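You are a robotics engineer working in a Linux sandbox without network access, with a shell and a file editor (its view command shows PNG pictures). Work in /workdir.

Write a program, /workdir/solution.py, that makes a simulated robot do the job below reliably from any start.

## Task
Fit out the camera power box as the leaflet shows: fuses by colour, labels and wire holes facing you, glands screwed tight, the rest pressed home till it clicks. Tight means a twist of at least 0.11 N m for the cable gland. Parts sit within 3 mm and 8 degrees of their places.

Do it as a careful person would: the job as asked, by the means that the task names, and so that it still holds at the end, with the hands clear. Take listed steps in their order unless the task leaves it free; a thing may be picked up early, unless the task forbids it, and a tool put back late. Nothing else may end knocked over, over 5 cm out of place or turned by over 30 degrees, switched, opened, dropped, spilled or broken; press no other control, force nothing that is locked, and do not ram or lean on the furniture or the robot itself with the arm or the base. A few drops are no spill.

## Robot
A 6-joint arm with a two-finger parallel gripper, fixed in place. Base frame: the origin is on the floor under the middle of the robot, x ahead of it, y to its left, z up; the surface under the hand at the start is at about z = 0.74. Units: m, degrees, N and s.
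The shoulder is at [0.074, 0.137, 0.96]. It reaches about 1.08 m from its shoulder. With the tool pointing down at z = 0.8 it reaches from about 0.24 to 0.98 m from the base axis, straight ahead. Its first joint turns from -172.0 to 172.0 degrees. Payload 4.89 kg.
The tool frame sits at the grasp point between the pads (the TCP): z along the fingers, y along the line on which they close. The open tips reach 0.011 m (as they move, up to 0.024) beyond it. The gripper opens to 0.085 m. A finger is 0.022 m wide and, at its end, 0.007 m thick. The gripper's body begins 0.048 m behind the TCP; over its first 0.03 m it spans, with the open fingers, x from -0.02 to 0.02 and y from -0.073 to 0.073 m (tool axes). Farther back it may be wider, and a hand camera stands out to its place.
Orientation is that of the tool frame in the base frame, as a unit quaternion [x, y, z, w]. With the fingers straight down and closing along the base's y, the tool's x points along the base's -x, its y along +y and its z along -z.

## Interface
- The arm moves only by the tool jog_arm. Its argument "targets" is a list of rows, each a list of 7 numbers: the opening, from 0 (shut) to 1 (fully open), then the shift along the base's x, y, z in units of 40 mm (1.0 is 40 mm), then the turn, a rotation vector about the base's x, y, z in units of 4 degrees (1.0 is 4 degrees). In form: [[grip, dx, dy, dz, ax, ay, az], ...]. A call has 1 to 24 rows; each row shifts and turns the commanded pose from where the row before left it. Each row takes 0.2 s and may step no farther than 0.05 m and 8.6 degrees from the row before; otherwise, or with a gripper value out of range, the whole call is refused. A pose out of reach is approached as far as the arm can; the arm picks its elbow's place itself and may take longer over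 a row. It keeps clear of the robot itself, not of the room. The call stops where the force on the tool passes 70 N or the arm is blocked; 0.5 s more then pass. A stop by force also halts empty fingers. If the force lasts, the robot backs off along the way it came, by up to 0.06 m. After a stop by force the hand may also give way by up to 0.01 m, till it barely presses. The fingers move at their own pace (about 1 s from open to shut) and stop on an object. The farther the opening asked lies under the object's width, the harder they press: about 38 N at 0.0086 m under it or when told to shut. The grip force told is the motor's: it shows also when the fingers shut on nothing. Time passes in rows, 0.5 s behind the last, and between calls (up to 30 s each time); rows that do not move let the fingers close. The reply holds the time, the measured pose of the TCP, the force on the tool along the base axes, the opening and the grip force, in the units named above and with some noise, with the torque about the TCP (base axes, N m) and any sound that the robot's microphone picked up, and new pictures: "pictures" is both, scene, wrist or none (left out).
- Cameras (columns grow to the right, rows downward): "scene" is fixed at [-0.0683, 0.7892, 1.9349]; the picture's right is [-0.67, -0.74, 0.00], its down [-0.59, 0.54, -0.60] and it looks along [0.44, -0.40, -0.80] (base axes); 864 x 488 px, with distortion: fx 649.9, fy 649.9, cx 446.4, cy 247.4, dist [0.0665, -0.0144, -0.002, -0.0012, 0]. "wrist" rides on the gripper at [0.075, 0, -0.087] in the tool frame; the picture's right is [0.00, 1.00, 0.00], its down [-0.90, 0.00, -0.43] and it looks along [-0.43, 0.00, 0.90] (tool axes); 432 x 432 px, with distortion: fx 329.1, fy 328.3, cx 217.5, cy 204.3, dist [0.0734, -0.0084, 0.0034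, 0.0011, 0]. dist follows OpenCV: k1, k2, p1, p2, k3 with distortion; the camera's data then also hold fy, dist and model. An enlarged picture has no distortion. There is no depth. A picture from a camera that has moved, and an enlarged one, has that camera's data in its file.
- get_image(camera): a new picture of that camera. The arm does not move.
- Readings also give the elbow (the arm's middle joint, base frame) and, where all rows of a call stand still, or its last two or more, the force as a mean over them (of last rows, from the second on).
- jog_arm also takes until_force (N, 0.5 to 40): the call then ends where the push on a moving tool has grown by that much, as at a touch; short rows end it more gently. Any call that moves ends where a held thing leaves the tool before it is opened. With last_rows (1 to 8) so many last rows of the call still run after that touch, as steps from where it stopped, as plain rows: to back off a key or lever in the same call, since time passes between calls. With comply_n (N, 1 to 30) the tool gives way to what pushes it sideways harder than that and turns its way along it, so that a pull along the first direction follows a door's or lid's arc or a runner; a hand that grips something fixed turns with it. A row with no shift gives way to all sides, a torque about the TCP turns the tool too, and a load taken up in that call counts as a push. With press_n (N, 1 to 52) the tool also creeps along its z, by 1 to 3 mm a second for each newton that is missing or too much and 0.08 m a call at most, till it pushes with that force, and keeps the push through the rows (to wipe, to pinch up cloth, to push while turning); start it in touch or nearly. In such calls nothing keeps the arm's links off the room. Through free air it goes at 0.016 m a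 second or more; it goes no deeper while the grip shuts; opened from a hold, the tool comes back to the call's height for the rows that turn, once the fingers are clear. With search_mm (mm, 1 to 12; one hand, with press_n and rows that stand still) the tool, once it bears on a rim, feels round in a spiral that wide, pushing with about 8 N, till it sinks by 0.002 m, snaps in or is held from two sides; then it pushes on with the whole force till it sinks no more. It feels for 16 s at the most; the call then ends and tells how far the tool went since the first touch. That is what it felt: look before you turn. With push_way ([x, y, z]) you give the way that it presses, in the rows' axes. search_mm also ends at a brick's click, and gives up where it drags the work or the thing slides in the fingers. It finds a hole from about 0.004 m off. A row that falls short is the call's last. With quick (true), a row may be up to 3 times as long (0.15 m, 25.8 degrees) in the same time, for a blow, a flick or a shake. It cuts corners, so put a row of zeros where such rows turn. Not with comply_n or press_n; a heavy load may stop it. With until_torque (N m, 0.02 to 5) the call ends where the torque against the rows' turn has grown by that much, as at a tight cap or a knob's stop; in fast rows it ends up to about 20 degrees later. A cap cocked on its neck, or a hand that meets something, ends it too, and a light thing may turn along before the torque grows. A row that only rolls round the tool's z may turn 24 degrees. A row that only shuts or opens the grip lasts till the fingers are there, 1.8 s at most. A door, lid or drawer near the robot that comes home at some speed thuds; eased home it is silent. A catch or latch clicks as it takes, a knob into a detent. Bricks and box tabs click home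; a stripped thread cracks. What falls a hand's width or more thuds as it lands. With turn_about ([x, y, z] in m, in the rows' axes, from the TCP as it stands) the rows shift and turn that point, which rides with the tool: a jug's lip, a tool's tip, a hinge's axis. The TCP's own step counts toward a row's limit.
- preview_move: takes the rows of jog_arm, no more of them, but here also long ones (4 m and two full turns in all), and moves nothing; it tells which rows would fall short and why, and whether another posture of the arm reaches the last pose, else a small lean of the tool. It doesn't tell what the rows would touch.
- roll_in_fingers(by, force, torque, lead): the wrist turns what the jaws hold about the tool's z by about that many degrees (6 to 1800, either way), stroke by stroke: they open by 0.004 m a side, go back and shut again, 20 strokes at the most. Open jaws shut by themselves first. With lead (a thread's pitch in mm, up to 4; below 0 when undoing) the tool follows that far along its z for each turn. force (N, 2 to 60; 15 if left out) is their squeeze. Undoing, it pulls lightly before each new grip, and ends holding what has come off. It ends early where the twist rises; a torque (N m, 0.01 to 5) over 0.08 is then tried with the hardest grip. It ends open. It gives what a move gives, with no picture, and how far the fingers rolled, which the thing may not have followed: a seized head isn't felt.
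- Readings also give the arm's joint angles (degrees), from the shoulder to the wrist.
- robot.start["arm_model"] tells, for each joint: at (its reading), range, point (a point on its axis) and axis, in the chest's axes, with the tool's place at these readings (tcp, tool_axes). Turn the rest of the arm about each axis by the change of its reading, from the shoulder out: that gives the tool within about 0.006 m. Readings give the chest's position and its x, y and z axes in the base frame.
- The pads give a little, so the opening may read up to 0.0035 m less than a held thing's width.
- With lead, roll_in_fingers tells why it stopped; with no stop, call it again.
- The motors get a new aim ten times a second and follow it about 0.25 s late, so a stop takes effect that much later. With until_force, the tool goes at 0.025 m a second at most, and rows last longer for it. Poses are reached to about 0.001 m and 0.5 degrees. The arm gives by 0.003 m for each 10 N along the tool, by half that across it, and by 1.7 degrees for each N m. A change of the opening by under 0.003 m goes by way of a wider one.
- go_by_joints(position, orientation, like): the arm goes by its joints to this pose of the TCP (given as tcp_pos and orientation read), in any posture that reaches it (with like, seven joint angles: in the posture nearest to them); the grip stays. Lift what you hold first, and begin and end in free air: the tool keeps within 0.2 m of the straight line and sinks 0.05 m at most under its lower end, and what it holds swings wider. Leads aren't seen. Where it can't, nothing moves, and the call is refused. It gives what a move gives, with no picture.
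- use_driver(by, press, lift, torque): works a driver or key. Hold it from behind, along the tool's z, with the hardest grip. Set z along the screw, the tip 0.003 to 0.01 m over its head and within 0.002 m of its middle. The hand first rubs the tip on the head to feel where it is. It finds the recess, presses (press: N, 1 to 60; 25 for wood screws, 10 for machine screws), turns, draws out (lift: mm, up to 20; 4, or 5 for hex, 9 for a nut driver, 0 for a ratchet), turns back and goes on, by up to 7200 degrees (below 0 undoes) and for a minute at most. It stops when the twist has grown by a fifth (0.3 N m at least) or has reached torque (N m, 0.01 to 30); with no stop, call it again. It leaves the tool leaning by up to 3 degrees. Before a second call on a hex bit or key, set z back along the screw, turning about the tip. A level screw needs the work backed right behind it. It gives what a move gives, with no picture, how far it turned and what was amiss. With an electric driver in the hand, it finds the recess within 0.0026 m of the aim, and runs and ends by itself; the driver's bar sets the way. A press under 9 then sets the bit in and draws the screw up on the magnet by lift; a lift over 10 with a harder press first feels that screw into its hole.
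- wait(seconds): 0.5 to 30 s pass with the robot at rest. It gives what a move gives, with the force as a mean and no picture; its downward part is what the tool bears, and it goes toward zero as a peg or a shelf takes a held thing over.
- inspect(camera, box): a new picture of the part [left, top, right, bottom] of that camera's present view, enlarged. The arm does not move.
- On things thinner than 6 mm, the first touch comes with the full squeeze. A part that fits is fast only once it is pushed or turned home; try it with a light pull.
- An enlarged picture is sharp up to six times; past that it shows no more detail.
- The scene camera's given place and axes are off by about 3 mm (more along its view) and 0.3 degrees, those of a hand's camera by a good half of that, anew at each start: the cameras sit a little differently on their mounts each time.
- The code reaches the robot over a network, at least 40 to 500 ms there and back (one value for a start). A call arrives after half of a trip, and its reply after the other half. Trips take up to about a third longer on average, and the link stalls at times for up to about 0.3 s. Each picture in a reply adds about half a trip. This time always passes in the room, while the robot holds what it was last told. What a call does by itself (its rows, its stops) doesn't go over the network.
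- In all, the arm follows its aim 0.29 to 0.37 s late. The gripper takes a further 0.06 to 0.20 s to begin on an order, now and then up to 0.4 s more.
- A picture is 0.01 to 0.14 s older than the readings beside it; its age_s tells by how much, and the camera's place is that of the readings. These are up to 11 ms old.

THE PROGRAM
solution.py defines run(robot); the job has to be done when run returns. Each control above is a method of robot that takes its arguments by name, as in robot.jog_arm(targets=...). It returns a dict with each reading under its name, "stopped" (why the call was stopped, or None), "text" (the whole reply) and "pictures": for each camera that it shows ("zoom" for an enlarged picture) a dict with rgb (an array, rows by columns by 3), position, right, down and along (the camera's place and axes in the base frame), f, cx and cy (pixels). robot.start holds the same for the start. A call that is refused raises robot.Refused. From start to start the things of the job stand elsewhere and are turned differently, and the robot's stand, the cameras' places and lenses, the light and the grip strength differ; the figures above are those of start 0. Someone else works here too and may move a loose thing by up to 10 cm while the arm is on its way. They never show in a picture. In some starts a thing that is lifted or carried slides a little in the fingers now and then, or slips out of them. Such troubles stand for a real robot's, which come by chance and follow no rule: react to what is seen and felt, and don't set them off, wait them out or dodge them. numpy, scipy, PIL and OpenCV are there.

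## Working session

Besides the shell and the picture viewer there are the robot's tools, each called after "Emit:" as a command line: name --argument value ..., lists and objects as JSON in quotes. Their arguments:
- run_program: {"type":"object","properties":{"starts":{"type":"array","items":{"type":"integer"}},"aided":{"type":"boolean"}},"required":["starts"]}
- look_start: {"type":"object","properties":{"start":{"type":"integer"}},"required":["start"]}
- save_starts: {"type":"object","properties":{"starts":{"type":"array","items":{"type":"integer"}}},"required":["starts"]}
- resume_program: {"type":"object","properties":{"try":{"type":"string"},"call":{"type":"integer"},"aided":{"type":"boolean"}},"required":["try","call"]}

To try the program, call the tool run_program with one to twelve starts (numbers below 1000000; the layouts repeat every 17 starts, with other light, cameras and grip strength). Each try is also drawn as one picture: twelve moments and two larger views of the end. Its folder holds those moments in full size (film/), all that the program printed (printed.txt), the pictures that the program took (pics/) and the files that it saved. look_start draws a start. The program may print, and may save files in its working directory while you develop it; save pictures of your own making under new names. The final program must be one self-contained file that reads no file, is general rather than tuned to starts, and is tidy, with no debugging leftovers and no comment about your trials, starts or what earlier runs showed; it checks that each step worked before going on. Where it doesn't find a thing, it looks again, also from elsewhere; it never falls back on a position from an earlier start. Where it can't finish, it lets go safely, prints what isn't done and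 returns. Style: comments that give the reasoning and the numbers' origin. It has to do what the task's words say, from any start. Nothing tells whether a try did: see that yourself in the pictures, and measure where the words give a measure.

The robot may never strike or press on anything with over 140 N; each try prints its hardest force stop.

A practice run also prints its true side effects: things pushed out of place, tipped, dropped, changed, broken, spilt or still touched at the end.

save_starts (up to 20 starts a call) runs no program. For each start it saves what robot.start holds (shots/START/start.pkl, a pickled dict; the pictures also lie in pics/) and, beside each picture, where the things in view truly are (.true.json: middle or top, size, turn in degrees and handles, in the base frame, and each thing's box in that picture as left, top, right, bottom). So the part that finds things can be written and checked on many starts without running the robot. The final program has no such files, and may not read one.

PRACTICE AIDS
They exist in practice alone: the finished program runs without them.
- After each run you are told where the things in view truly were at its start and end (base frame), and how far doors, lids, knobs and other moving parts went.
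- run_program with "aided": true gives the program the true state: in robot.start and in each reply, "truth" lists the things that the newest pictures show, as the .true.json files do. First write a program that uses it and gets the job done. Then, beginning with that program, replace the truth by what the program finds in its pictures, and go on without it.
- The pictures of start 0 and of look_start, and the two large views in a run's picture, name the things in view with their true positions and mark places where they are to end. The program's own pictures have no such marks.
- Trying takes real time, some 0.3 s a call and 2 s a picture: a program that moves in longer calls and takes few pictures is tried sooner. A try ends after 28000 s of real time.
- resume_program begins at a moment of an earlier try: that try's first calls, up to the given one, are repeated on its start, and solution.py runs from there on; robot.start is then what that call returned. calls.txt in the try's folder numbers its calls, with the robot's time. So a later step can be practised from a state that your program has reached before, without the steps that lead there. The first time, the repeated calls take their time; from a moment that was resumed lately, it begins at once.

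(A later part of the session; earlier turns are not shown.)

View /workdir/v/sc0.png

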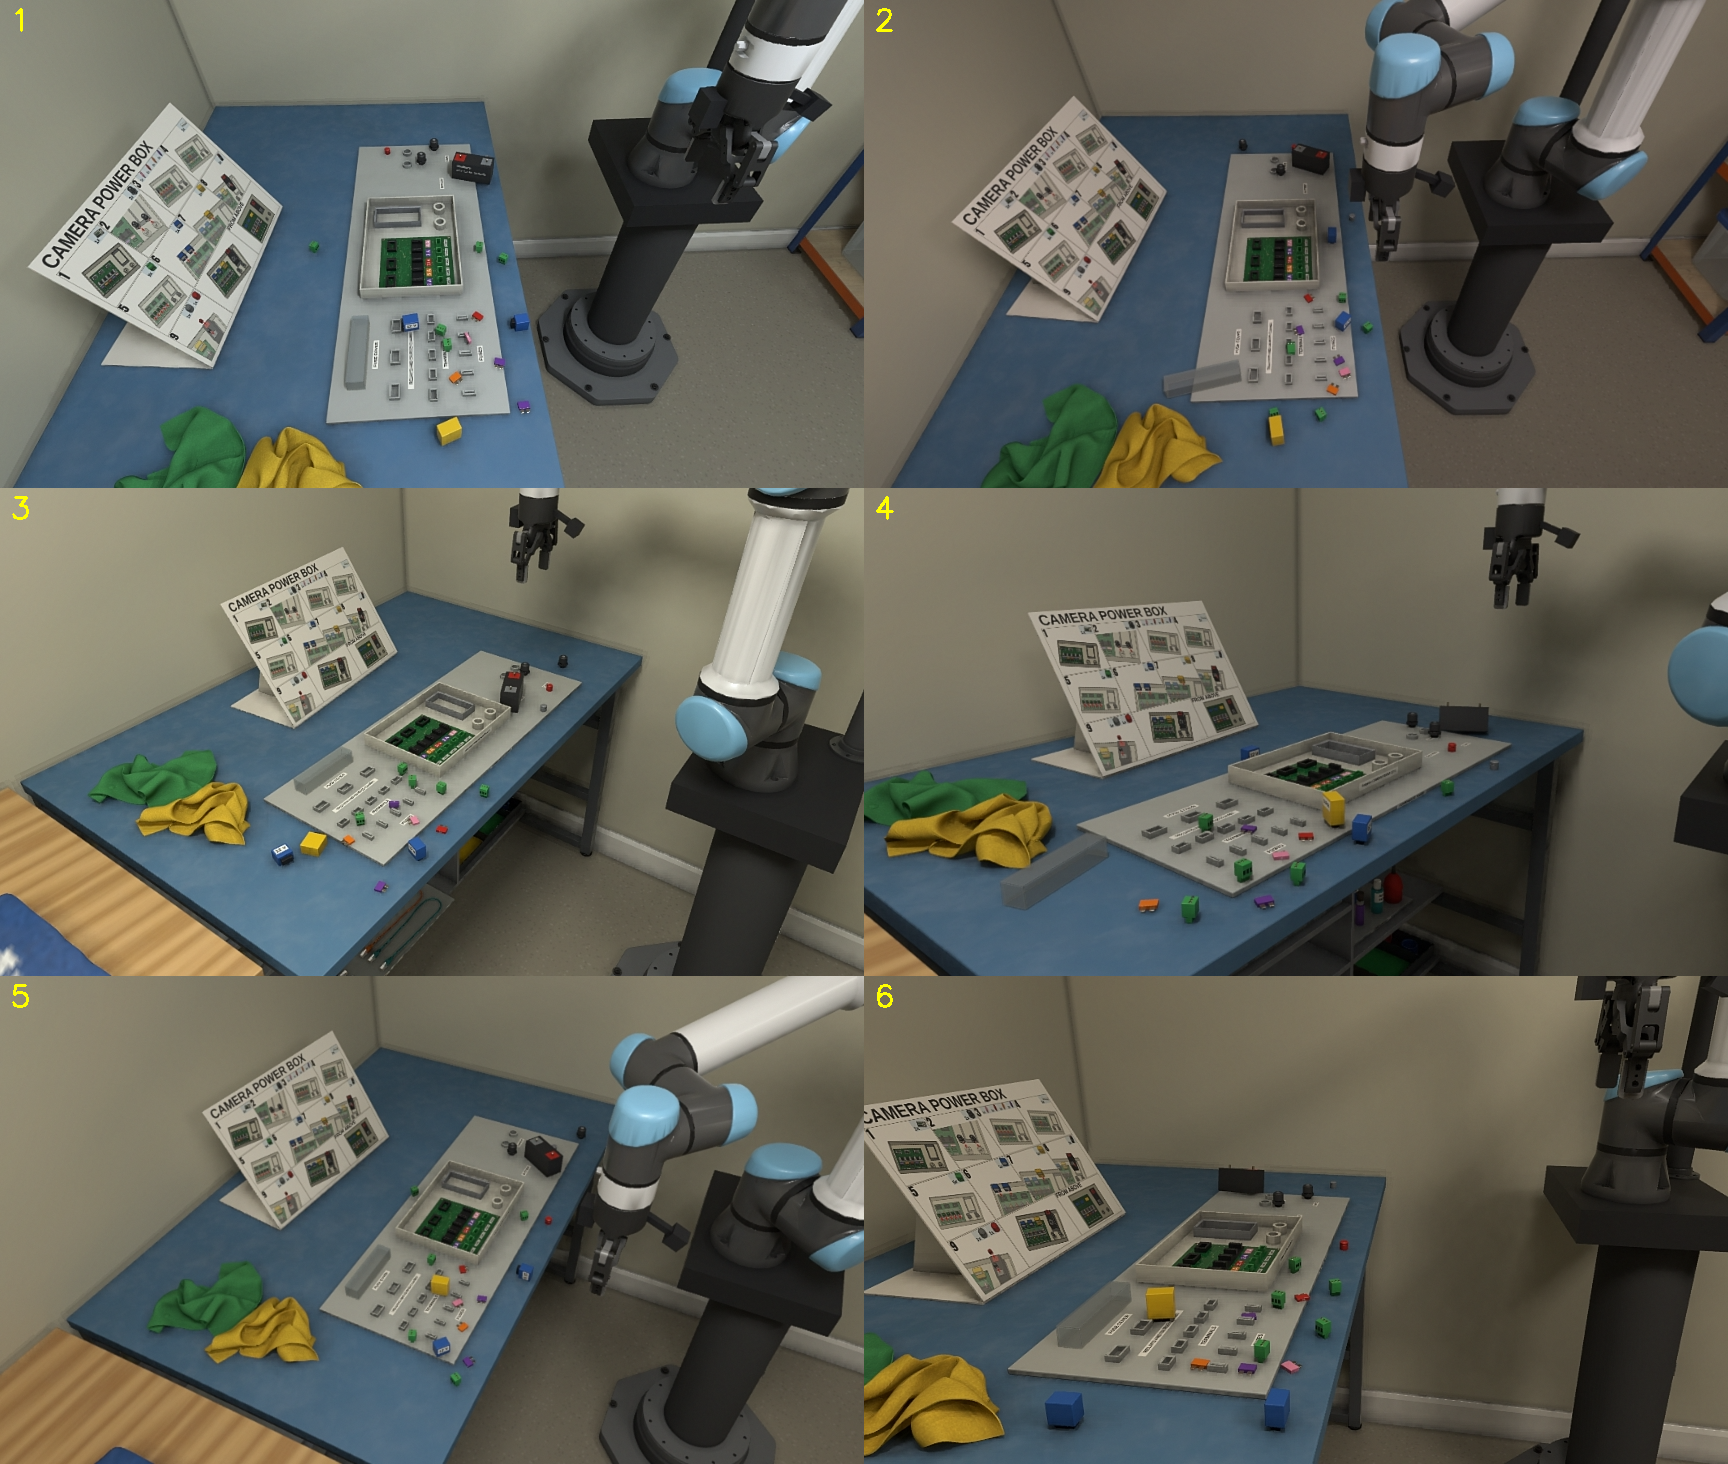

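View /workdir/v/wr.png

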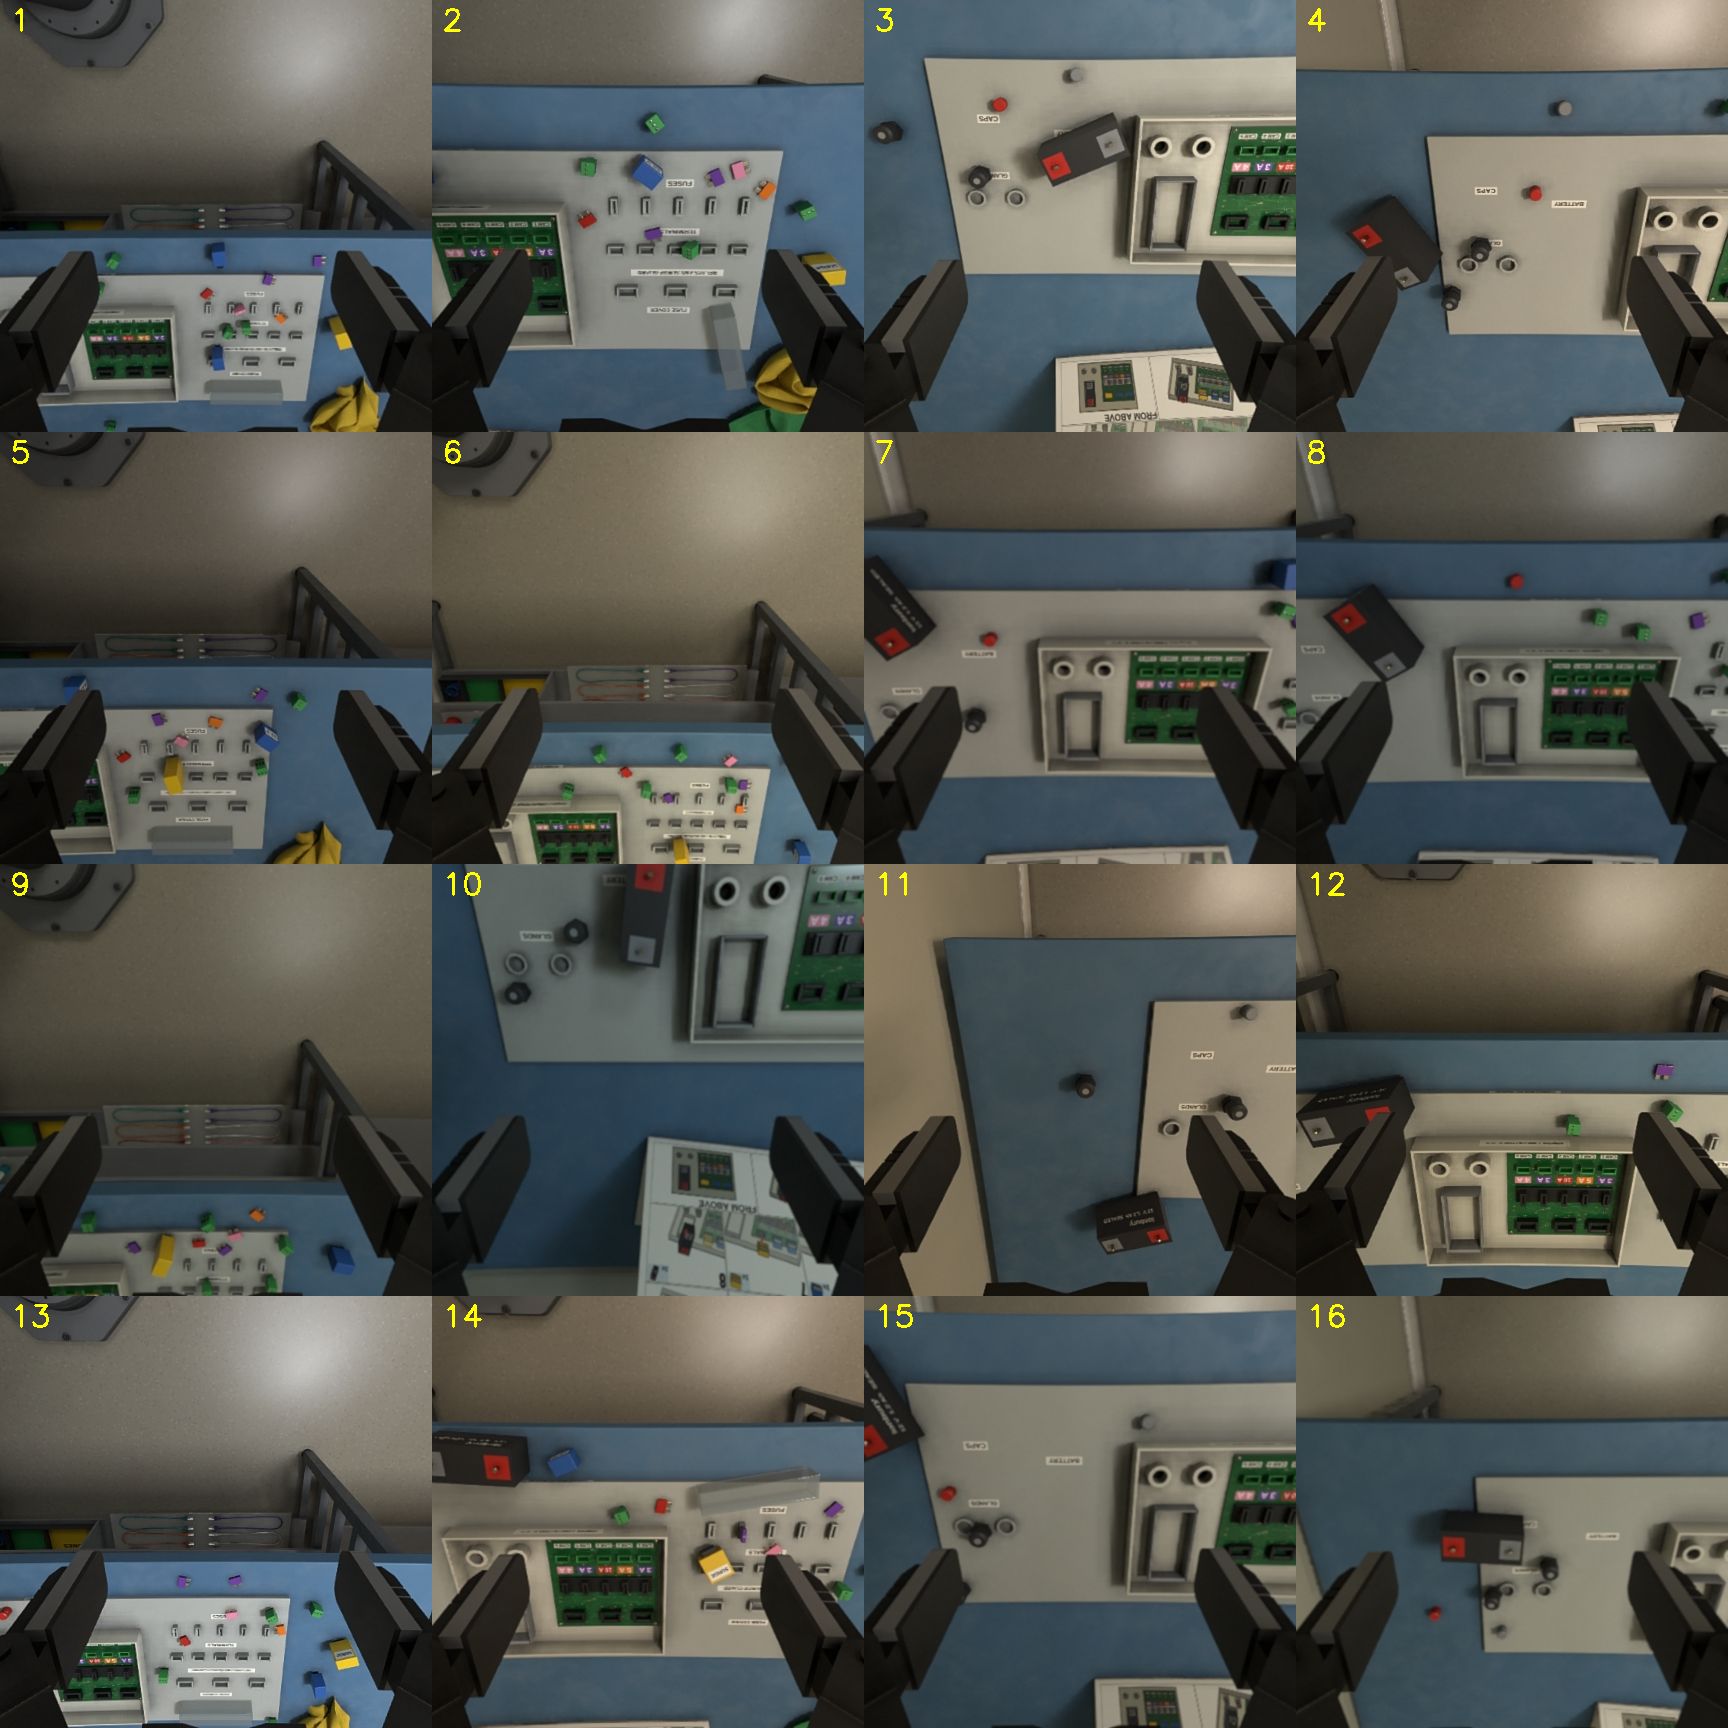

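```bash
cd /workdir; python3 -c "
import json
for s in range(6,17):
    t=json.load(open(f'shots/{s}/pics/000_scene.true.json'))
    print('---',s)
    print('; '.join('%s %.3f %.3f y%d t%d f%.3f'%(x['name'].replace('green terminal block','TB').replace(' blade fuse','').replace('plug-in ','').replace('standby ','').replace(' terminal',''),x['centre'][0],x['centre'][1],x['yaw'],x['tilt'],x['foot_top_z'][0]) for x in sorted(t['things'],key=lambda x:x['name'].split()[-1])))
"
```

```text
--- 6
battery 0.845 -0.059 y69 t12 f0.740; TB 0.560 0.438 y28 t0 f0.740; TB 0.557 0.563 y139 t0 f0.740; TB 0.631 0.382 y-116 t0 f0.748; TB 0.628 0.509 y165 t0 f0.748; TB 0.616 0.645 y83 t0 f0.748; red cap 0.571 0.248 y22 t0 f0.740; fuse cover 0.850 0.590 y-90 t0 f0.748; purple 0.661 0.544 y117 t90 f0.748; orange 0.683 0.672 y-99 t90 f0.748; red 0.603 0.474 y52 t90 f0.748; purple 0.627 0.672 y-96 t90 f0.748; pink 0.581 0.643 y51 t90 f0.740; surge guard 0.770 0.571 y17 t0 f0.748; relay 0.779 0.784 y3 t0 f0.740; relay 0.574 0.748 y90 t0 f0.740
--- 7
battery 0.507 -0.021 y-61 t0 f0.748; TB 0.583 0.685 y67 t0 f0.740; TB 0.522 0.696 y179 t0 f0.740; TB 0.657 0.631 y3 t0 f0.748; TB 0.514 0.426 y-107 t0 f0.748; TB 0.650 0.467 y-63 t0 f0.748; red cap 0.555 0.084 y-19 t0 f0.748; fuse cover 0.771 0.629 y165 t0 f0.748; purple 0.530 0.456 y-55 t90 f0.748; orange 0.595 0.621 y41 t90 f0.748; red 0.609 0.515 y-8 t117 f0.748; purple 0.560 0.587 y-90 t0 f0.749; pink 0.461 0.507 y169 t90 f0.740; surge guard 0.511 0.557 y-62 t0 f0.748; relay 0.500 0.643 y-62 t0 f0.748; relay 0.473 0.420 y-174 t0 f0.740
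--- 8
battery 0.626 0.011 y121 t0 f0.748; TB 0.687 0.440 y51 t0 f0.748; TB 0.556 0.490 y138 t0 f0.740; TB 0.565 0.414 y114 t0 f0.740; TB 0.630 0.321 y1 t0 f0.748; TB 0.611 0.269 y174 t0 f0.748; red cap 0.571 0.171 y-72 t0 f0.740; fuse cover 0.850 0.490 y-90 t0 f0.748; purple 0.619 0.392 y-62 t90 f0.748; orange 0.678 0.626 y-121 t90 f0.740; red 0.620 0.468 y117 t90 f0.748; purple 0.561 0.544 y148 t90 f0.740; pink 0.670 0.511 y-179 t6 f0.748; surge guard 0.678 0.560 y-155 t0 f0.748; relay 0.740 0.678 y-172 t0 f0.740; relay 0.850 0.596 y159 t0 f0.748
--- 9
battery 0.768 -0.284 y162 t0 f0.740; TB 0.569 0.443 y-53 t0 f0.740; TB 0.602 0.553 y47 t0 f0.748; TB 0.565 0.277 y5 t0 f0.740; TB 0.698 0.440 y-169 t0 f0.748; TB 0.689 0.538 y169 t0 f0.748; red cap 0.828 -0.257 y75 t0 f0.740; fuse cover 0.850 0.440 y-90 t0 f0.748; purple 0.622 0.330 y115 t90 f0.748; orange 0.563 0.515 y-43 t90 f0.740; red 0.610 0.428 y8 t90 f0.748; purple 0.625 0.465 y45 t90 f0.748; pink 0.595 0.481 y-51 t90 f0.748; surge guard 0.608 0.380 y158 t0 f0.748; relay 0.756 0.574 y14 t0 f0.740; relay 0.633 0.636 y76 t0 f0.740
--- 10
battery 0.511 -0.010 y82 t0 f0.748; TB 0.366 0.393 y-93 t0 f0.740; TB 0.401 0.464 y-148 t0 f0.748; TB 0.439 0.616 y-33 t0 f0.740; TB 0.357 0.441 y167 t0 f0.740; TB 0.643 0.621 y-111 t0 f0.740; red cap 0.405 0.015 y-145 t0 f0.748; fuse cover 0.650 0.440 y-90 t0 f0.748; purple 0.383 0.488 y23 t90 f0.740; orange 0.391 0.595 y98 t90 f0.740; red 0.486 0.451 y-27 t90 f0.748; purple 0.442 0.560 y-86 t90 f0.748; pink 0.363 0.479 y82 t90 f0.740; surge guard 0.489 0.405 y102 t0 f0.748; relay 0.483 0.602 y-55 t0 f0.740; relay 0.354 0.231 y-20 t90 f0.740
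--- 11
battery 0.869 -0.158 y22 t8 f0.740; TB 0.652 0.420 y136 t0 f0.748; TB 0.711 0.531 y29 t90 f0.748; TB 0.617 0.605 y53 t0 f0.748; TB 0.556 0.330 y-124 t0 f0.748; TB 0.650 0.505 y99 t0 f0.748; fuse cover 0.800 0.490 y-90 t0 f0.748; purple 0.547 0.493 y-57 t90 f0.748; orange 0.621 0.555 y-102 t90 f0.748; red 0.556 0.437 y164 t90 f0.748; purple 0.556 0.557 y-87 t90 f0.748; pink 0.510 0.461 y32 t90 f0.740; cable gland 0.675 -0.043 y50 t0 f0.748; surge guard 0.651 0.664 y-119 t0 f0.740; relay 0.526 0.423 y95 t0 f0.740; relay 0.707 0.425 y154 t0 f0.748
--- 12
battery 0.501 0.096 y11 t0 f0.748; TB 0.509 0.448 y156 t0 f0.748; TB 0.470 0.596 y-73 t0 f0.740; TB 0.689 0.682 y115 t0 f0.740; TB 0.645 0.630 y-17 t0 f0.748; TB 0.530 0.337 y176 t0 f0.748; red cap 0.618 0.060 y-41 t0 f0.748; fuse cover 0.764 0.620 y-170 t0 f0.748; purple 0.468 0.439 y176 t90 f0.740; orange 0.463 0.635 y138 t90 f0.740; red 0.572 0.448 y-29 t90 f0.748; purple 0.540 0.649 y78 t90 f0.748; pink 0.510 0.593 y-177 t90 f0.748; surge guard 0.651 0.746 y-12 t0 f0.740; relay 0.647 0.559 y96 t90 f0.748; relay 0.646 0.481 y108 t90 f0.748
--- 13
battery 0.631 -0.115 y-7 t0 f0.748; TB 0.611 0.601 y70 t0 f0.740; TB 0.618 0.529 y121 t0 f0.748; TB 0.625 0.241 y-149 t0 f0.748; TB 0.886 0.548 y87 t0 f0.748; TB 0.753 0.349 y88 t0 f0.748; red cap 0.612 0.110 y-60 t0 f0.748; fuse cover 0.850 0.440 y-90 t0 f0.748; purple 0.566 0.390 y-104 t90 f0.740; orange 0.659 0.546 y100 t90 f0.748; red 0.685 0.385 y110 t90 f0.748; purple 0.566 0.473 y-162 t90 f0.740; pink 0.623 0.466 y12 t90 f0.748; surge guard 0.694 0.651 y-70 t0 f0.740; relay 0.778 0.621 y-171 t0 f0.740; relay 0.941 0.151 y-155 t0 f0.740
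--- 14
battery 0.409 0.201 y-4 t0 f0.740; TB 0.503 0.693 y-110 t0 f0.740; TB 0.598 0.652 y172 t0 f0.748; TB 0.588 0.745 y44 t0 f0.740; TB 0.573 0.693 y-36 t0 f0.740; TB 0.483 0.359 y-159 t0 f0.748; red cap 0.556 0.022 y92 t0 f0.748; fuse cover 0.451 0.518 y100 t0 f0.748; purple 0.510 0.511 y-90 t0 f0.749; orange 0.409 0.683 y-178 t90 f0.740; red 0.477 0.411 y-100 t90 f0.748; purple 0.482 0.623 y-127 t90 f0.748; pink 0.540 0.555 y45 t90 f0.748; surge guard 0.552 0.478 y-63 t76 f0.746; relay 0.693 0.618 y-127 t0 f0.748; relay 0.415 0.296 y-68 t0 f0.740
--- 15
battery 0.512 -0.080 y-67 t7 f0.740; TB 0.596 0.581 y-106 t0 f0.748; TB 0.804 0.376 y178 t0 f0.740; TB 0.526 0.620 y-157 t0 f0.748; TB 0.708 0.790 y168 t0 f0.740; TB 0.563 0.494 y-89 t0 f0.748; red cap 0.618 -0.024 y18 t0 f0.748; fuse cover 0.790 0.670 y176 t0 f0.748; purple 0.643 0.638 y-166 t90 f0.748; orange 0.689 0.700 y-42 t90 f0.748; red 0.635 0.496 y-98 t90 f0.748; purple 0.663 0.770 y-37 t90 f0.740; pink 0.590 0.622 y146 t90 f0.748; surge guard 0.476 0.638 y-33 t2 f0.740; relay 0.516 0.759 y-34 t0 f0.740; relay 0.469 0.739 y110 t0 f0.740
--- 16
battery 0.614 -0.140 y176 t0 f0.748; TB 0.647 0.696 y132 t0 f0.740; TB 0.564 0.391 y-20 t0 f0.748; TB 0.828 0.256 y49 t0 f0.748; TB 0.519 0.425 y-78 t0 f0.740; TB 0.564 0.683 y140 t0 f0.740; red cap 0.763 -0.220 y46 t0 f0.740; fuse cover 0.800 0.490 y-90 t0 f0.748; purple 0.565 0.484 y39 t90 f0.748; orange 0.640 0.601 y-13 t90 f0.748; red 0.570 0.436 y-26 t90 f0.748; purple 0.561 0.532 y-62 t90 f0.748; pink 0.625 0.548 y53 t90 f0.748; surge guard 0.736 0.631 y169 t0 f0.740; relay 0.572 0.607 y-38 t0 f0.748; relay 0.880 0.220 y-61 t0 f0.740
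```

View /workdir/v/sc1.png

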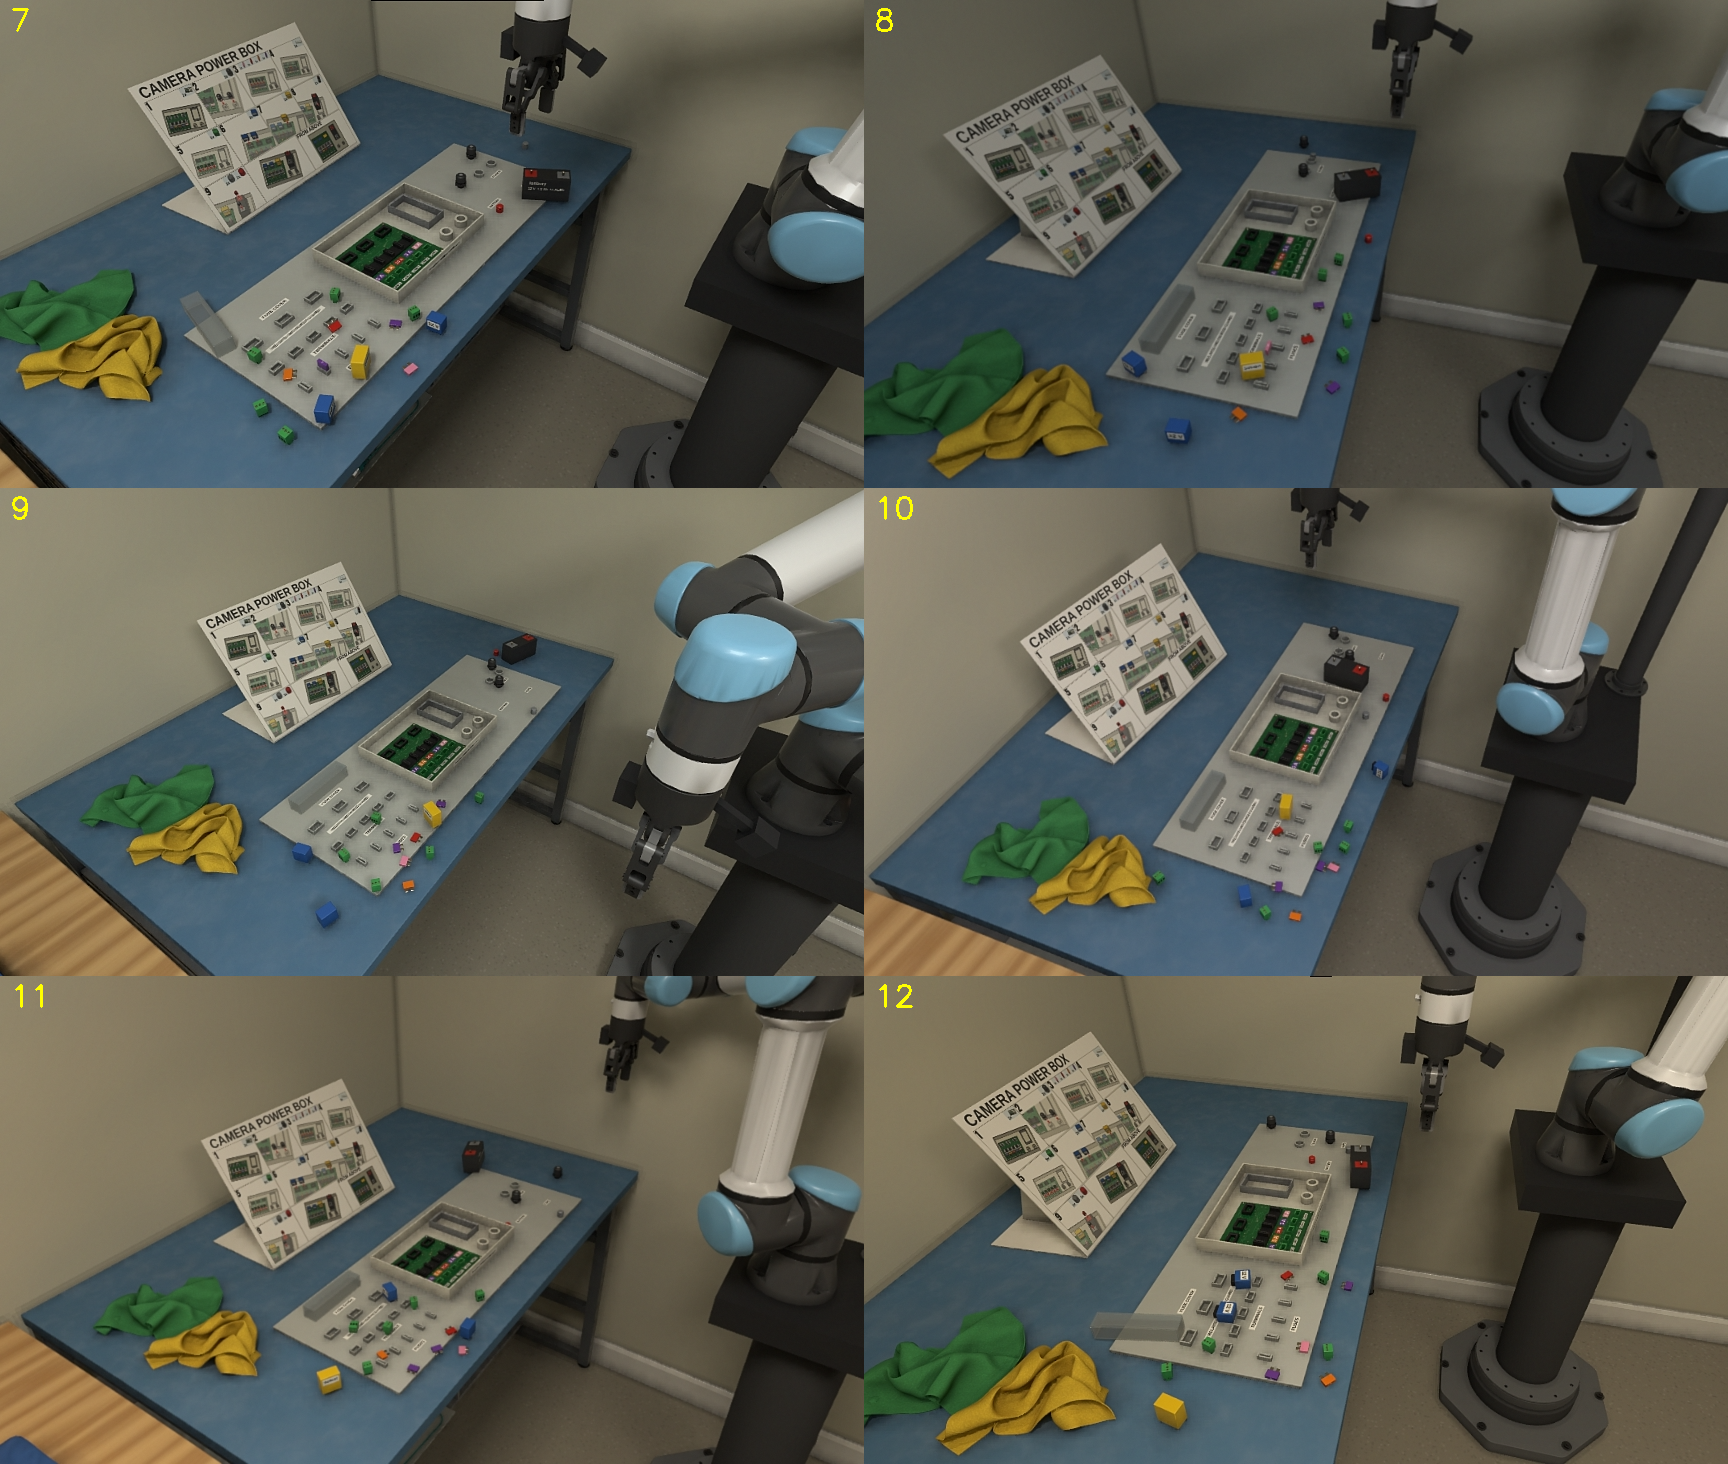

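```bash
cd /workdir; cat > solution.py <<'EOF'
import numpy as np, cv2, pickle, os, time
from scipy.spatial.transform import Rotation as Rot
def run(robot):
    print(os.getcwd(), [m for m in dir(robot) if not m.startswith('_')])
    st={'p':np.array(robot.start['tcp_pos']),'R':Rot.from_quat(robot.start['orientation']),'g':1.0}
    D=Rot.from_quat([0,1,0,0])
    def go(p,R,g=None,**k):
        p=np.array(p,float); g=st['g'] if g is None else g
        d=p-st['p']; w=np.degrees((R*st['R'].inv()).as_rotvec())
        n=int(max(1,np.ceil(np.linalg.norm(d)/0.04),np.ceil(np.linalg.norm(w)/8)))
        rows=[[g,*(d/n/0.04),*(w/n/4)]]*n
        for i in range(0,n,24):
            r=robot.jog_arm(targets=rows[i:i+24],**k)
        st.update(p=p,R=R,g=g); print(r['text']); return r
    out={}
    def pic(n,box=None):
        r=robot.get_image(camera='wrist') if box is None else robot.inspect(camera='wrist',box=box)
        p=list(r['pictures'].values())[0]
        print(n,r['text'],{k:(v if k!='rgb' else v.shape) for k,v in p.items()})
        out[n]=p
    go([0.66,0.14,1.0],Rot.from_euler('y',-25,degrees=True)*D)
    pic('leaf')
    pic('leafz',[0,0,432,432])
    for i,(x,y) in enumerate([(0,0),(144,0),(288,0),(0,144),(144,144),(288,144),(144,288)]):
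        pic('leaf%d'%i,[x,y,x+144,y+144])
    go([0.62,0.16,0.95],Rot.from_euler('y',25.4,degrees=True)*D)
    pic('box'); pic('boxz',[60,60,360,360]); pic('boxz2',[200,150,300,250]); pic('boxz3',[100,100,400,200])
    pickle.dump(out,open('out.pkl','wb'))
EOF
```

```text
(no output)
```

Emit:
run_program --starts '[0]' --aided true

```text
start 0: the program ran to its end; ended at 9 s after 15 calls; force stops 0; side effects: none; picture: runs/002_start0/film.png
truly, at the start (base frame, m): standby battery middle [0.463, -0.197, 0.778], turned 5.0 degrees; purple blade fuse middle [0.445, 0.32, 0.751], turned 6.0 degrees; green terminal block middle [0.776, 0.525, 0.748], turned -2.0 degrees; orange blade fuse middle [0.605, 0.478, 0.751], turned -126.0 degrees; green terminal block middle [0.414, 0.38, 0.751], turned 165.0 degrees; red blade fuse middle [0.459, 0.388, 0.751], turned -30.0 degrees; green terminal block middle [0.478, 0.499, 0.759], turned -100.0 degrees; purple blade fuse middle [0.588, 0.437, 0.751], turned -76.0 degrees; green terminal block middle [0.473, 0.348, 0.759], turned -12.0 degrees; pink blade fuse middle [0.475, 0.455, 0.751], turned -151.0 degrees; green terminal block middle [0.409, 0.503, 0.751], turned -86.0 degrees; plug-in relay middle [0.606, 0.385, 0.764], turned -6.0 degrees; plug-in relay middle [0.504, 0.643, 0.756], turned -31.0 degrees; surge guard middle [0.655, 0.619, 0.761], turned -74.0 degrees; fuse cover middle [0.7, 0.44, 0.762], turned -90.0 degrees; red terminal cap middle [0.584, -0.027, 0.755], turned 35.0 degrees
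truly, at the end (base frame, m): standby battery middle [0.463, -0.197, 0.778], turned 5.0 degrees; purple blade fuse middle [0.445, 0.32, 0.751], turned 6.0 degrees; green terminal block middle [0.776, 0.525, 0.748], turned -2.0 degrees; orange blade fuse middle [0.605, 0.478, 0.751], turned -126.0 degrees; green terminal block middle [0.414, 0.38, 0.751], turned 165.0 degrees; red blade fuse middle [0.459, 0.388, 0.751], turned -30.0 degrees; green terminal block middle [0.478, 0.499, 0.759], turned -100.0 degrees; purple blade fuse middle [0.588, 0.437, 0.751], turned -76.0 degrees; green terminal block middle [0.473, 0.348, 0.759], turned -12.0 degrees; pink blade fuse middle [0.475, 0.455, 0.751], turned -151.0 degrees; green terminal block middle [0.409, 0.503, 0.751], turned -86.0 degrees; plug-in relay middle [0.606, 0.385, 0.764], turned -6.0 degrees; plug-in relay middle [0.504, 0.643, 0.756], turned -31.0 degrees; surge guard middle [0.655, 0.619, 0.761], turned -74.0 degrees; fuse cover middle [0.7, 0.44, 0.762], turned -90.0 degrees; red terminal cap middle [0.584, -0.027, 0.755], turned 35.0 degrees
-04]), 'down': array([ 0.6402, -0.0009,  0.7682]), 'along': array([ 0.7682, -0.0008, -0.6402]), 'f': 988.8, 'cx': 220.5, 'cy': 181.5, 'age_s': 0.037, 'rgb': (432, 432, 3)}
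leaf5 3.02 times; it has an f, cx and cy of its own {'position': array([0.5551, 0.1428, 1.0466]), 'right': array([1.1e-03, 1.0e+00, 2.0e-04]), 'down': array([ 0.6402, -0.0009,  0.7682]), 'along': array([ 0.7682, -0.0008, -0.6402]), 'f': 993.4, 'cx': -203.6, 'cy': 181.6, 'age_s': 0.043, 'rgb': (432, 432, 3)}
leaf6 3.03 times; it has an f, cx and cy of its own {'position': array([0.5551, 0.1428, 1.0466]), 'right': array([1.1e-03, 1.0e+00, 2.0e-04]), 'down': array([ 0.6402, -0.0009,  0.7682]), 'along': array([ 0.7682, -0.0008, -0.6402]), 'f': 996.7, 'cx': 220.6, 'cy': -236.5, 'age_s': 0.04, 'rgb': (432, 432, 3)}
time_s: 7.1
tcp_pos: [0.6189, 0.1595, 0.9507]
orientation: [0.0, 0.976, 0.001, -0.218]
force: [-0.5, -0.3, -0.8]
torque: [-0.01, 0.02, -0.01]
width: 0.0852
grip_force: 0.1
joint angles: [2.2, 28.7, 0.0, 79.2, 82.7, 89.0, 2.0]
elbow: [0.2601, 0.0134, 1.3329]
joints allow a turn about the tool's z of: [170.0, -170.0]
chest position: [0.0002, -0.0, 0.9601]
chest axes: [[1.0, 0.0, 0.0], [0.0, 1.0, 0.0], [0.0, 0.0, 1.0]]
box taken {'position': array([0.5876, 0.1595, 1.062 ]), 'right': array([3.0e-04, 1.0e+00, 2.2e-03]), 'down': array([ 1.0e+00, -3.0e-04,  3.5e-03]), 'along': array([ 0.0035,  0.0022, -1.    ]), 'f': 329.1, 'cx': 217.5, 'cy': 204.3, 'fy': 328.3, 'dist': array([ 0.0734, -0.0084,  0.0034,  0.0011,  0.    ]), 'model': 'radial', 'age_s': 0.017, 'rgb': (432, 432, 3)}
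boxz 1.46 times; it has an f, cx and cy of its own {'position': array([0.5876, 0.1594, 1.062 ]), 'right': array([4.0e-04, 1.0e+00, 2.4e-03]), 'down': array([ 1.0e+00, -4.0e-04,  3.7e-03]), 'along': array([ 0.0037,  0.0024, -1.    ]), 'f': 479.6, 'cx': 226.7, 'cy': 208.8, 'age_s': 0.014, 'rgb': (432, 432, 3)}
boxz2 4.31 times; it has an f, cx and cy of its own {'position': array([0.5876, 0.1594, 1.062 ]), 'right': array([4.0e-04, 1.0e+00, 2.4e-03]), 'down': array([ 1.0e+00, -4.0e-04,  3.9e-03]), 'along': array([ 0.0039,  0.0024, -1.    ]), 'f': 1420.0, 'cx': 76.8, 'cy': 234.8, 'age_s': 0.034, 'rgb': (432, 432, 3)}
boxz3 1.46 times; it has an f, cx and cy of its own {'position': array([0.5876, 0.1594, 1.062 ]), 'right': array([4.0e-04, 1.0e+00, 2.4e-03]), 'down': array([ 1.e+00, -4.e-04,  4.e-03]), 'along': array([ 0.004 ,  0.0024, -1.    ]), 'f': 481.8, 'cx': 170.6, 'cy': 295.1, 'age_s': 0.04, 'rgb': (432, 432, 3)}
```

```bash
cd /workdir; ls -R runs; head -40 runs/002_start0/printed.txt | cut -c1-400; cat runs/002_start0/calls.txt | cut -c1-200
```

```text
runs:
002_start0

runs/002_start0:
calls.txt
film
film.png
out.pkl
pics
printed.txt
solution.py

runs/002_start0/film:
00_0s.png
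01_0s.png
02_0s.png
03_7s.png
04_7s.png
05_7s.png
06_7s.png
07_7s.png
08_7s.png
09_9s.png
10_9s.png
11_9s.png

runs/002_start0/pics:
000_scene.json
000_scene.png
000_wrist.json
000_wrist.png
002_wrist.json
002_wrist.png
003_zoom.json
003_zoom.png
004_zoom.json
004_zoom.png
005_zoom.json
005_zoom.png
006_zoom.json
006_zoom.png
007_zoom.json
007_zoom.png
008_zoom.json
008_zoom.png
009_zoom.json
009_zoom.png
010_zoom.json
010_zoom.png
013_wrist.json
013_wrist.png
014_zoom.json
014_zoom.png
015_zoom.json
015_zoom.png
016_zoom.json
016_zoom.png
/workdir/runs/002_start0 ['Refused', 'start']
time_s: 1.8
tcp_pos: [0.6608, 0.1422, 0.999]
orientation: [0.001, 0.977, -0.001, 0.213]
force: [0.2, -0.6, -0.4]
torque: [0.0, 0.0, 0.01]
width: 0.0852
grip_force: 0.2
joint angles: [1.0, 10.2, 0.0, 110.7, 145.4, 90.5, 1.0]
elbow: [0.1337, 0.0067, 1.3786]
joints allow a turn about the tool's z of: [170.0, -170.0]
chest position: [0.0001, -0.0, 0.9601]
chest axes: [[1.0, 0.0, 0.0], [0.0, 1.0, 0.0], [0.0, 0.0, 1.0]]
leaf taken {'position': array([0.5552, 0.1428, 1.0467]), 'right': array([ 1.2e-03,  1.0e+00, -1.0e-04]), 'down': array([ 6.411e-01, -7.000e-04,  7.675e-01]), 'along': array([ 0.7675, -0.001 , -0.6411]), 'f': 329.1, 'cx': 217.5, 'cy': 204.3, 'fy': 328.3, 'dist': array([ 0.0734, -0.0084,  0.0034,  0.0011,  0.    ]), 'model': 'radial', 'age_s': 0.03, 'rgb': (432, 432, 3)}
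leafz 1.03 times; it has an f, cx and cy of its own {'position': array([0.5551, 0.1427, 1.0466]), 'right': array([1.1e-03, 1.0e+00, 2.0e-04]), 'down': array([ 0.6403, -0.0009,  0.7682]), 'along': array([ 0.7682, -0.0008, -0.6403]), 'f': 338.0, 'cx': 217.7, 'cy': 206.1, 'age_s': 0.013, 'rgb': (432, 432, 3)}
leaf0 3.06 times; it has an f, cx and cy of its own {'position': array([0.5551, 0.1427, 1.0466]), 'right': array([1.1e-03, 1.0e+00, 2.0e-04]), 'down': array([ 0.6402, -0.0009,  0.7683]), 'along': array([ 7.683e-01, -7.000e-04, -6.402e-01]), 'f': 1007.6, 'cx': 649.9, 'cy': 613.3, 'age_s': 0.03, 'rgb': (432, 432, 3)}
leaf1 3.01 times; it has an f, cx and cy of its own {'position': array([0.5551, 0.1428, 1.0466]), 'right': array([1.1e-03, 1.0e+00, 2.0e-04]), 'down': array([ 0.6402, -0.0009,  0.7683]), 'along': array([ 0.7682, -0.0008, -0.6402]), 'f': 992.2, 'cx': 220.6, 'cy': 609.4, 'age_s': 0.013, 'rgb': (432, 432, 3)}
leaf2 3.06 times; it has an f, cx and cy of its own {'position': array([0.5551, 0.1427, 1.0466]), 'right': array([1.1e-03, 1.0e+00, 2.0e-04]), 'down': array([ 0.6402, -0.0009,  0.7683]), 'along': array([ 0.7683, -0.0008, -0.6402]), 'f': 1008.2, 'cx': -207.9, 'cy': 613.1, 'age_s': 0.033, 'rgb': (432, 432, 3)}
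leaf3 3.01 times; it has an f, cx and cy of its own {'position': array([0.5551, 0.1428, 1.0466]), 'right': array([1.1e-03, 1.0e+00, 2.0e-04]), 'down': array([ 0.6402, -0.0009,  0.7682]), 'along': array([ 0.7682, -0.0008, -0.6402]), 'f': 992.2, 'cx': 645.0, 'cy': 181.7, 'age_s': 0.04, 'rgb': (432, 432, 3)}
leaf4 3.00 times; it has an f, cx and cy of its own {'position': array([0.5551, 0.1428, 1.0466]), 'right': array([1.1e-03, 1.0e+00, 2.0e-04]), 'down': array([ 0.6402, -0.0009,  0.7682]), 'along': array([ 0.7682, -0.0008, -0.6402]), 'f': 988.8, 'cx': 220.5, 'cy': 181.5, 'age_s': 0.037, 'rgb': (432, 432, 3)}
leaf5 3.02 times; it has an f, cx and cy of its own {'position': array([0.5551, 0.1428, 1.0466]), 'right': array([1.1e-03, 1.0e+00, 2.0e-04]), 'down': array([ 0.6402, -0.0009,  0.7682]), 'along': array([ 0.7682, -0.0008, -0.6402]), 'f': 993.4, 'cx': -203.6, 'cy': 181.6, 'age_s': 0.043, 'rgb': (432, 432, 3)}
leaf6 3.03 times; it has an f, cx and cy of its own {'position': array([0.5551, 0.1428, 1.0466]), 'right': array([1.1e-03, 1.0e+00, 2.0e-04]), 'down': array([ 0.6402, -0.0009,  0.7682]), 'along': array([ 0.7682, -0.0008, -0.6402]), 'f': 996.7, 'cx': 220.6, 'cy': -236.5, 'age_s': 0.04, 'rgb': (432, 432, 3)}
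time_s: 7.1
tcp_pos: [0.6189, 0.1595, 0.9507]
orientation: [0.0, 0.976, 0.001, -0.218]
force: [-0.5, -0.3, -0.8]
torque: [-0.01, 0.02, -0.01]
width: 0.0852
grip_force: 0.1
joint angles: [2.2, 28.7, 0.0, 79.2, 82.7, 89.0, 2.0]
elbow: [0.2601, 0.0134, 1.3329]
joints allow a turn about the tool's z of: [170.0, -170.0]
chest position: [0.0002, -0.0, 0.9601]
chest axes: [[1.0, 0.0, 0.0], [0.0, 1.0, 0.0], [0.0, 0.0, 1.0]]
box taken {'position': array([0.5876, 0.1595, 1.062 ]), 'right': array([3.0e-04, 1.0e+00, 2.2e-03]), 'down': array([ 1.0e+00, -3.0e-04,  3.5e-03]), 'along': array([ 0.0035,  0.0022, -1.    ]), 'f': 329.1, 'cx': 217.5, 'cy': 204.3, 'fy': 328.3, 'dist': array([ 0.0734, -0.0084,  0.0034,  0.0011,  0.    ]), 'model': 'radial', 'age_s': 0.017, 'rgb': (432, 432, 3)}
boxz 1.46 times; it has an f, cx and cy of its own {'position': array([0.5876, 0.1594, 1.062 ]), 'right': array([4.0e-04, 1.0e+00, 2.4e-03]), 'down': array([ 1.0e+00, -4.0e-04,  3.7e-03]), 'along': array([ 0.0037,  0.0024, -1.    ]), 'f': 479.6, 'cx': 226.7, 'cy': 208.8, 'age_s': 0.014, 'rgb': (432, 432, 3)}
boxz2 4.31 times; it has an f, cx and cy of its own {'position': array([0.5876, 0.1594, 1.062 ]), 'right': array([4.0e-04, 1.0e+00, 2.4e-03]), 'down': array([ 1.0e+00, -4.0e-04,  3.9e-03]), 'along': array([ 0.0039,  0.0024, -1.    ]), 'f': 1420.0, 'cx': 76.8, 'cy': 234.8, 'age_s': 0.034, 'rgb': (432, 432, 3)}
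boxz3 1.46 times; it has an f, cx and cy of its own {'position': array([0.5876, 0.1594, 1.062 ]), 'right': array([4.0e-04, 1.0e+00, 2.4e-03]), 'down': array([ 1.e+00, -4.e-04,  4.e-03]), 'along': array([ 0.004 ,  0.0024, -1.    ]), 'f': 481.8, 'cx': 170.6, 'cy': 295.1, 'age_s': 0.04, 'rgb': (432, 432, 3)}
1 1.8 s jog_arm
2 2.0 s get_image
3 2.4 s inspect
4 2.7 s inspect
5 3.1 s inspect
6 3.4 s inspect
7 3.8 s inspect
8 4.1 s inspect
9 4.4 s inspect
10 4.8 s inspect
11 7.1 s jog_arm
12 7.4 s get_image
13 7.7 s inspect
14 8.0 s inspect
15 8.3 s inspect
```

View /workdir/runs/002_start0/film.png

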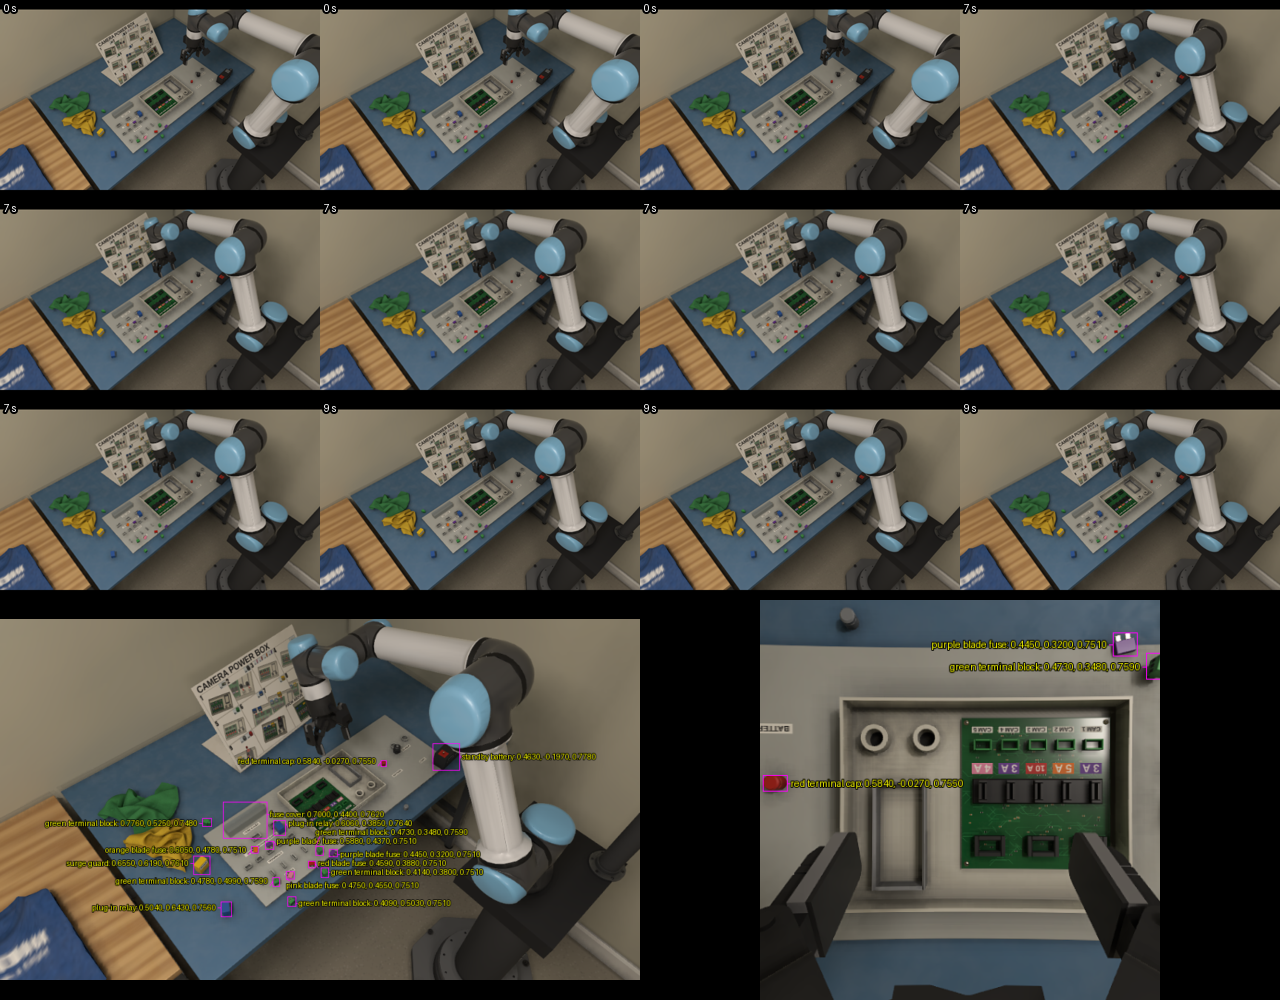

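```bash
cd /workdir; cat > mont.py <<'EOF'
import sys, cv2, numpy as np, glob, os
def mont(files,out,cols=4,rot=False,size=None,label=True):
    ims=[]
    for f in files:
        im=cv2.imread(f) if isinstance(f,str) else f.copy()
        if rot: im=im[::-1,::-1].copy()
        if size: im=cv2.resize(im,(size,size),interpolation=cv2.INTER_AREA)
        if label and isinstance(f,str): cv2.putText(im,os.path.basename(f)[:-4],(4,16),0,0.5,(0,255,255),1)
        ims.append(im)
    h=max(i.shape[0] for i in ims); w=max(i.shape[1] for i in ims)
    ims=[cv2.copyMakeBorder(i,0,h-i.shape[0],0,w-i.shape[1],0) for i in ims]
    while len(ims)%cols: ims.append(ims[0]*0)
    cv2.imwrite(out,np.vstack([np.hstack(ims[i:i+cols]) for i in range(0,len(ims),cols)]))
if __name__=='__main__':
    mont(sys.argv[3:],sys.argv[1],int(sys.argv[2]))
EOF
python3 -c "
from mont import *
p='runs/002_start0/pics/'
mont([p+x for x in ['003_zoom.png','010_zoom.png','015_zoom.png','009_zoom.png','008_zoom.png','007_zoom.png','006_zoom.png','005_zoom.png','014_zoom.png']],'v/a.png',3,True)"
```

```text
(no output)
```

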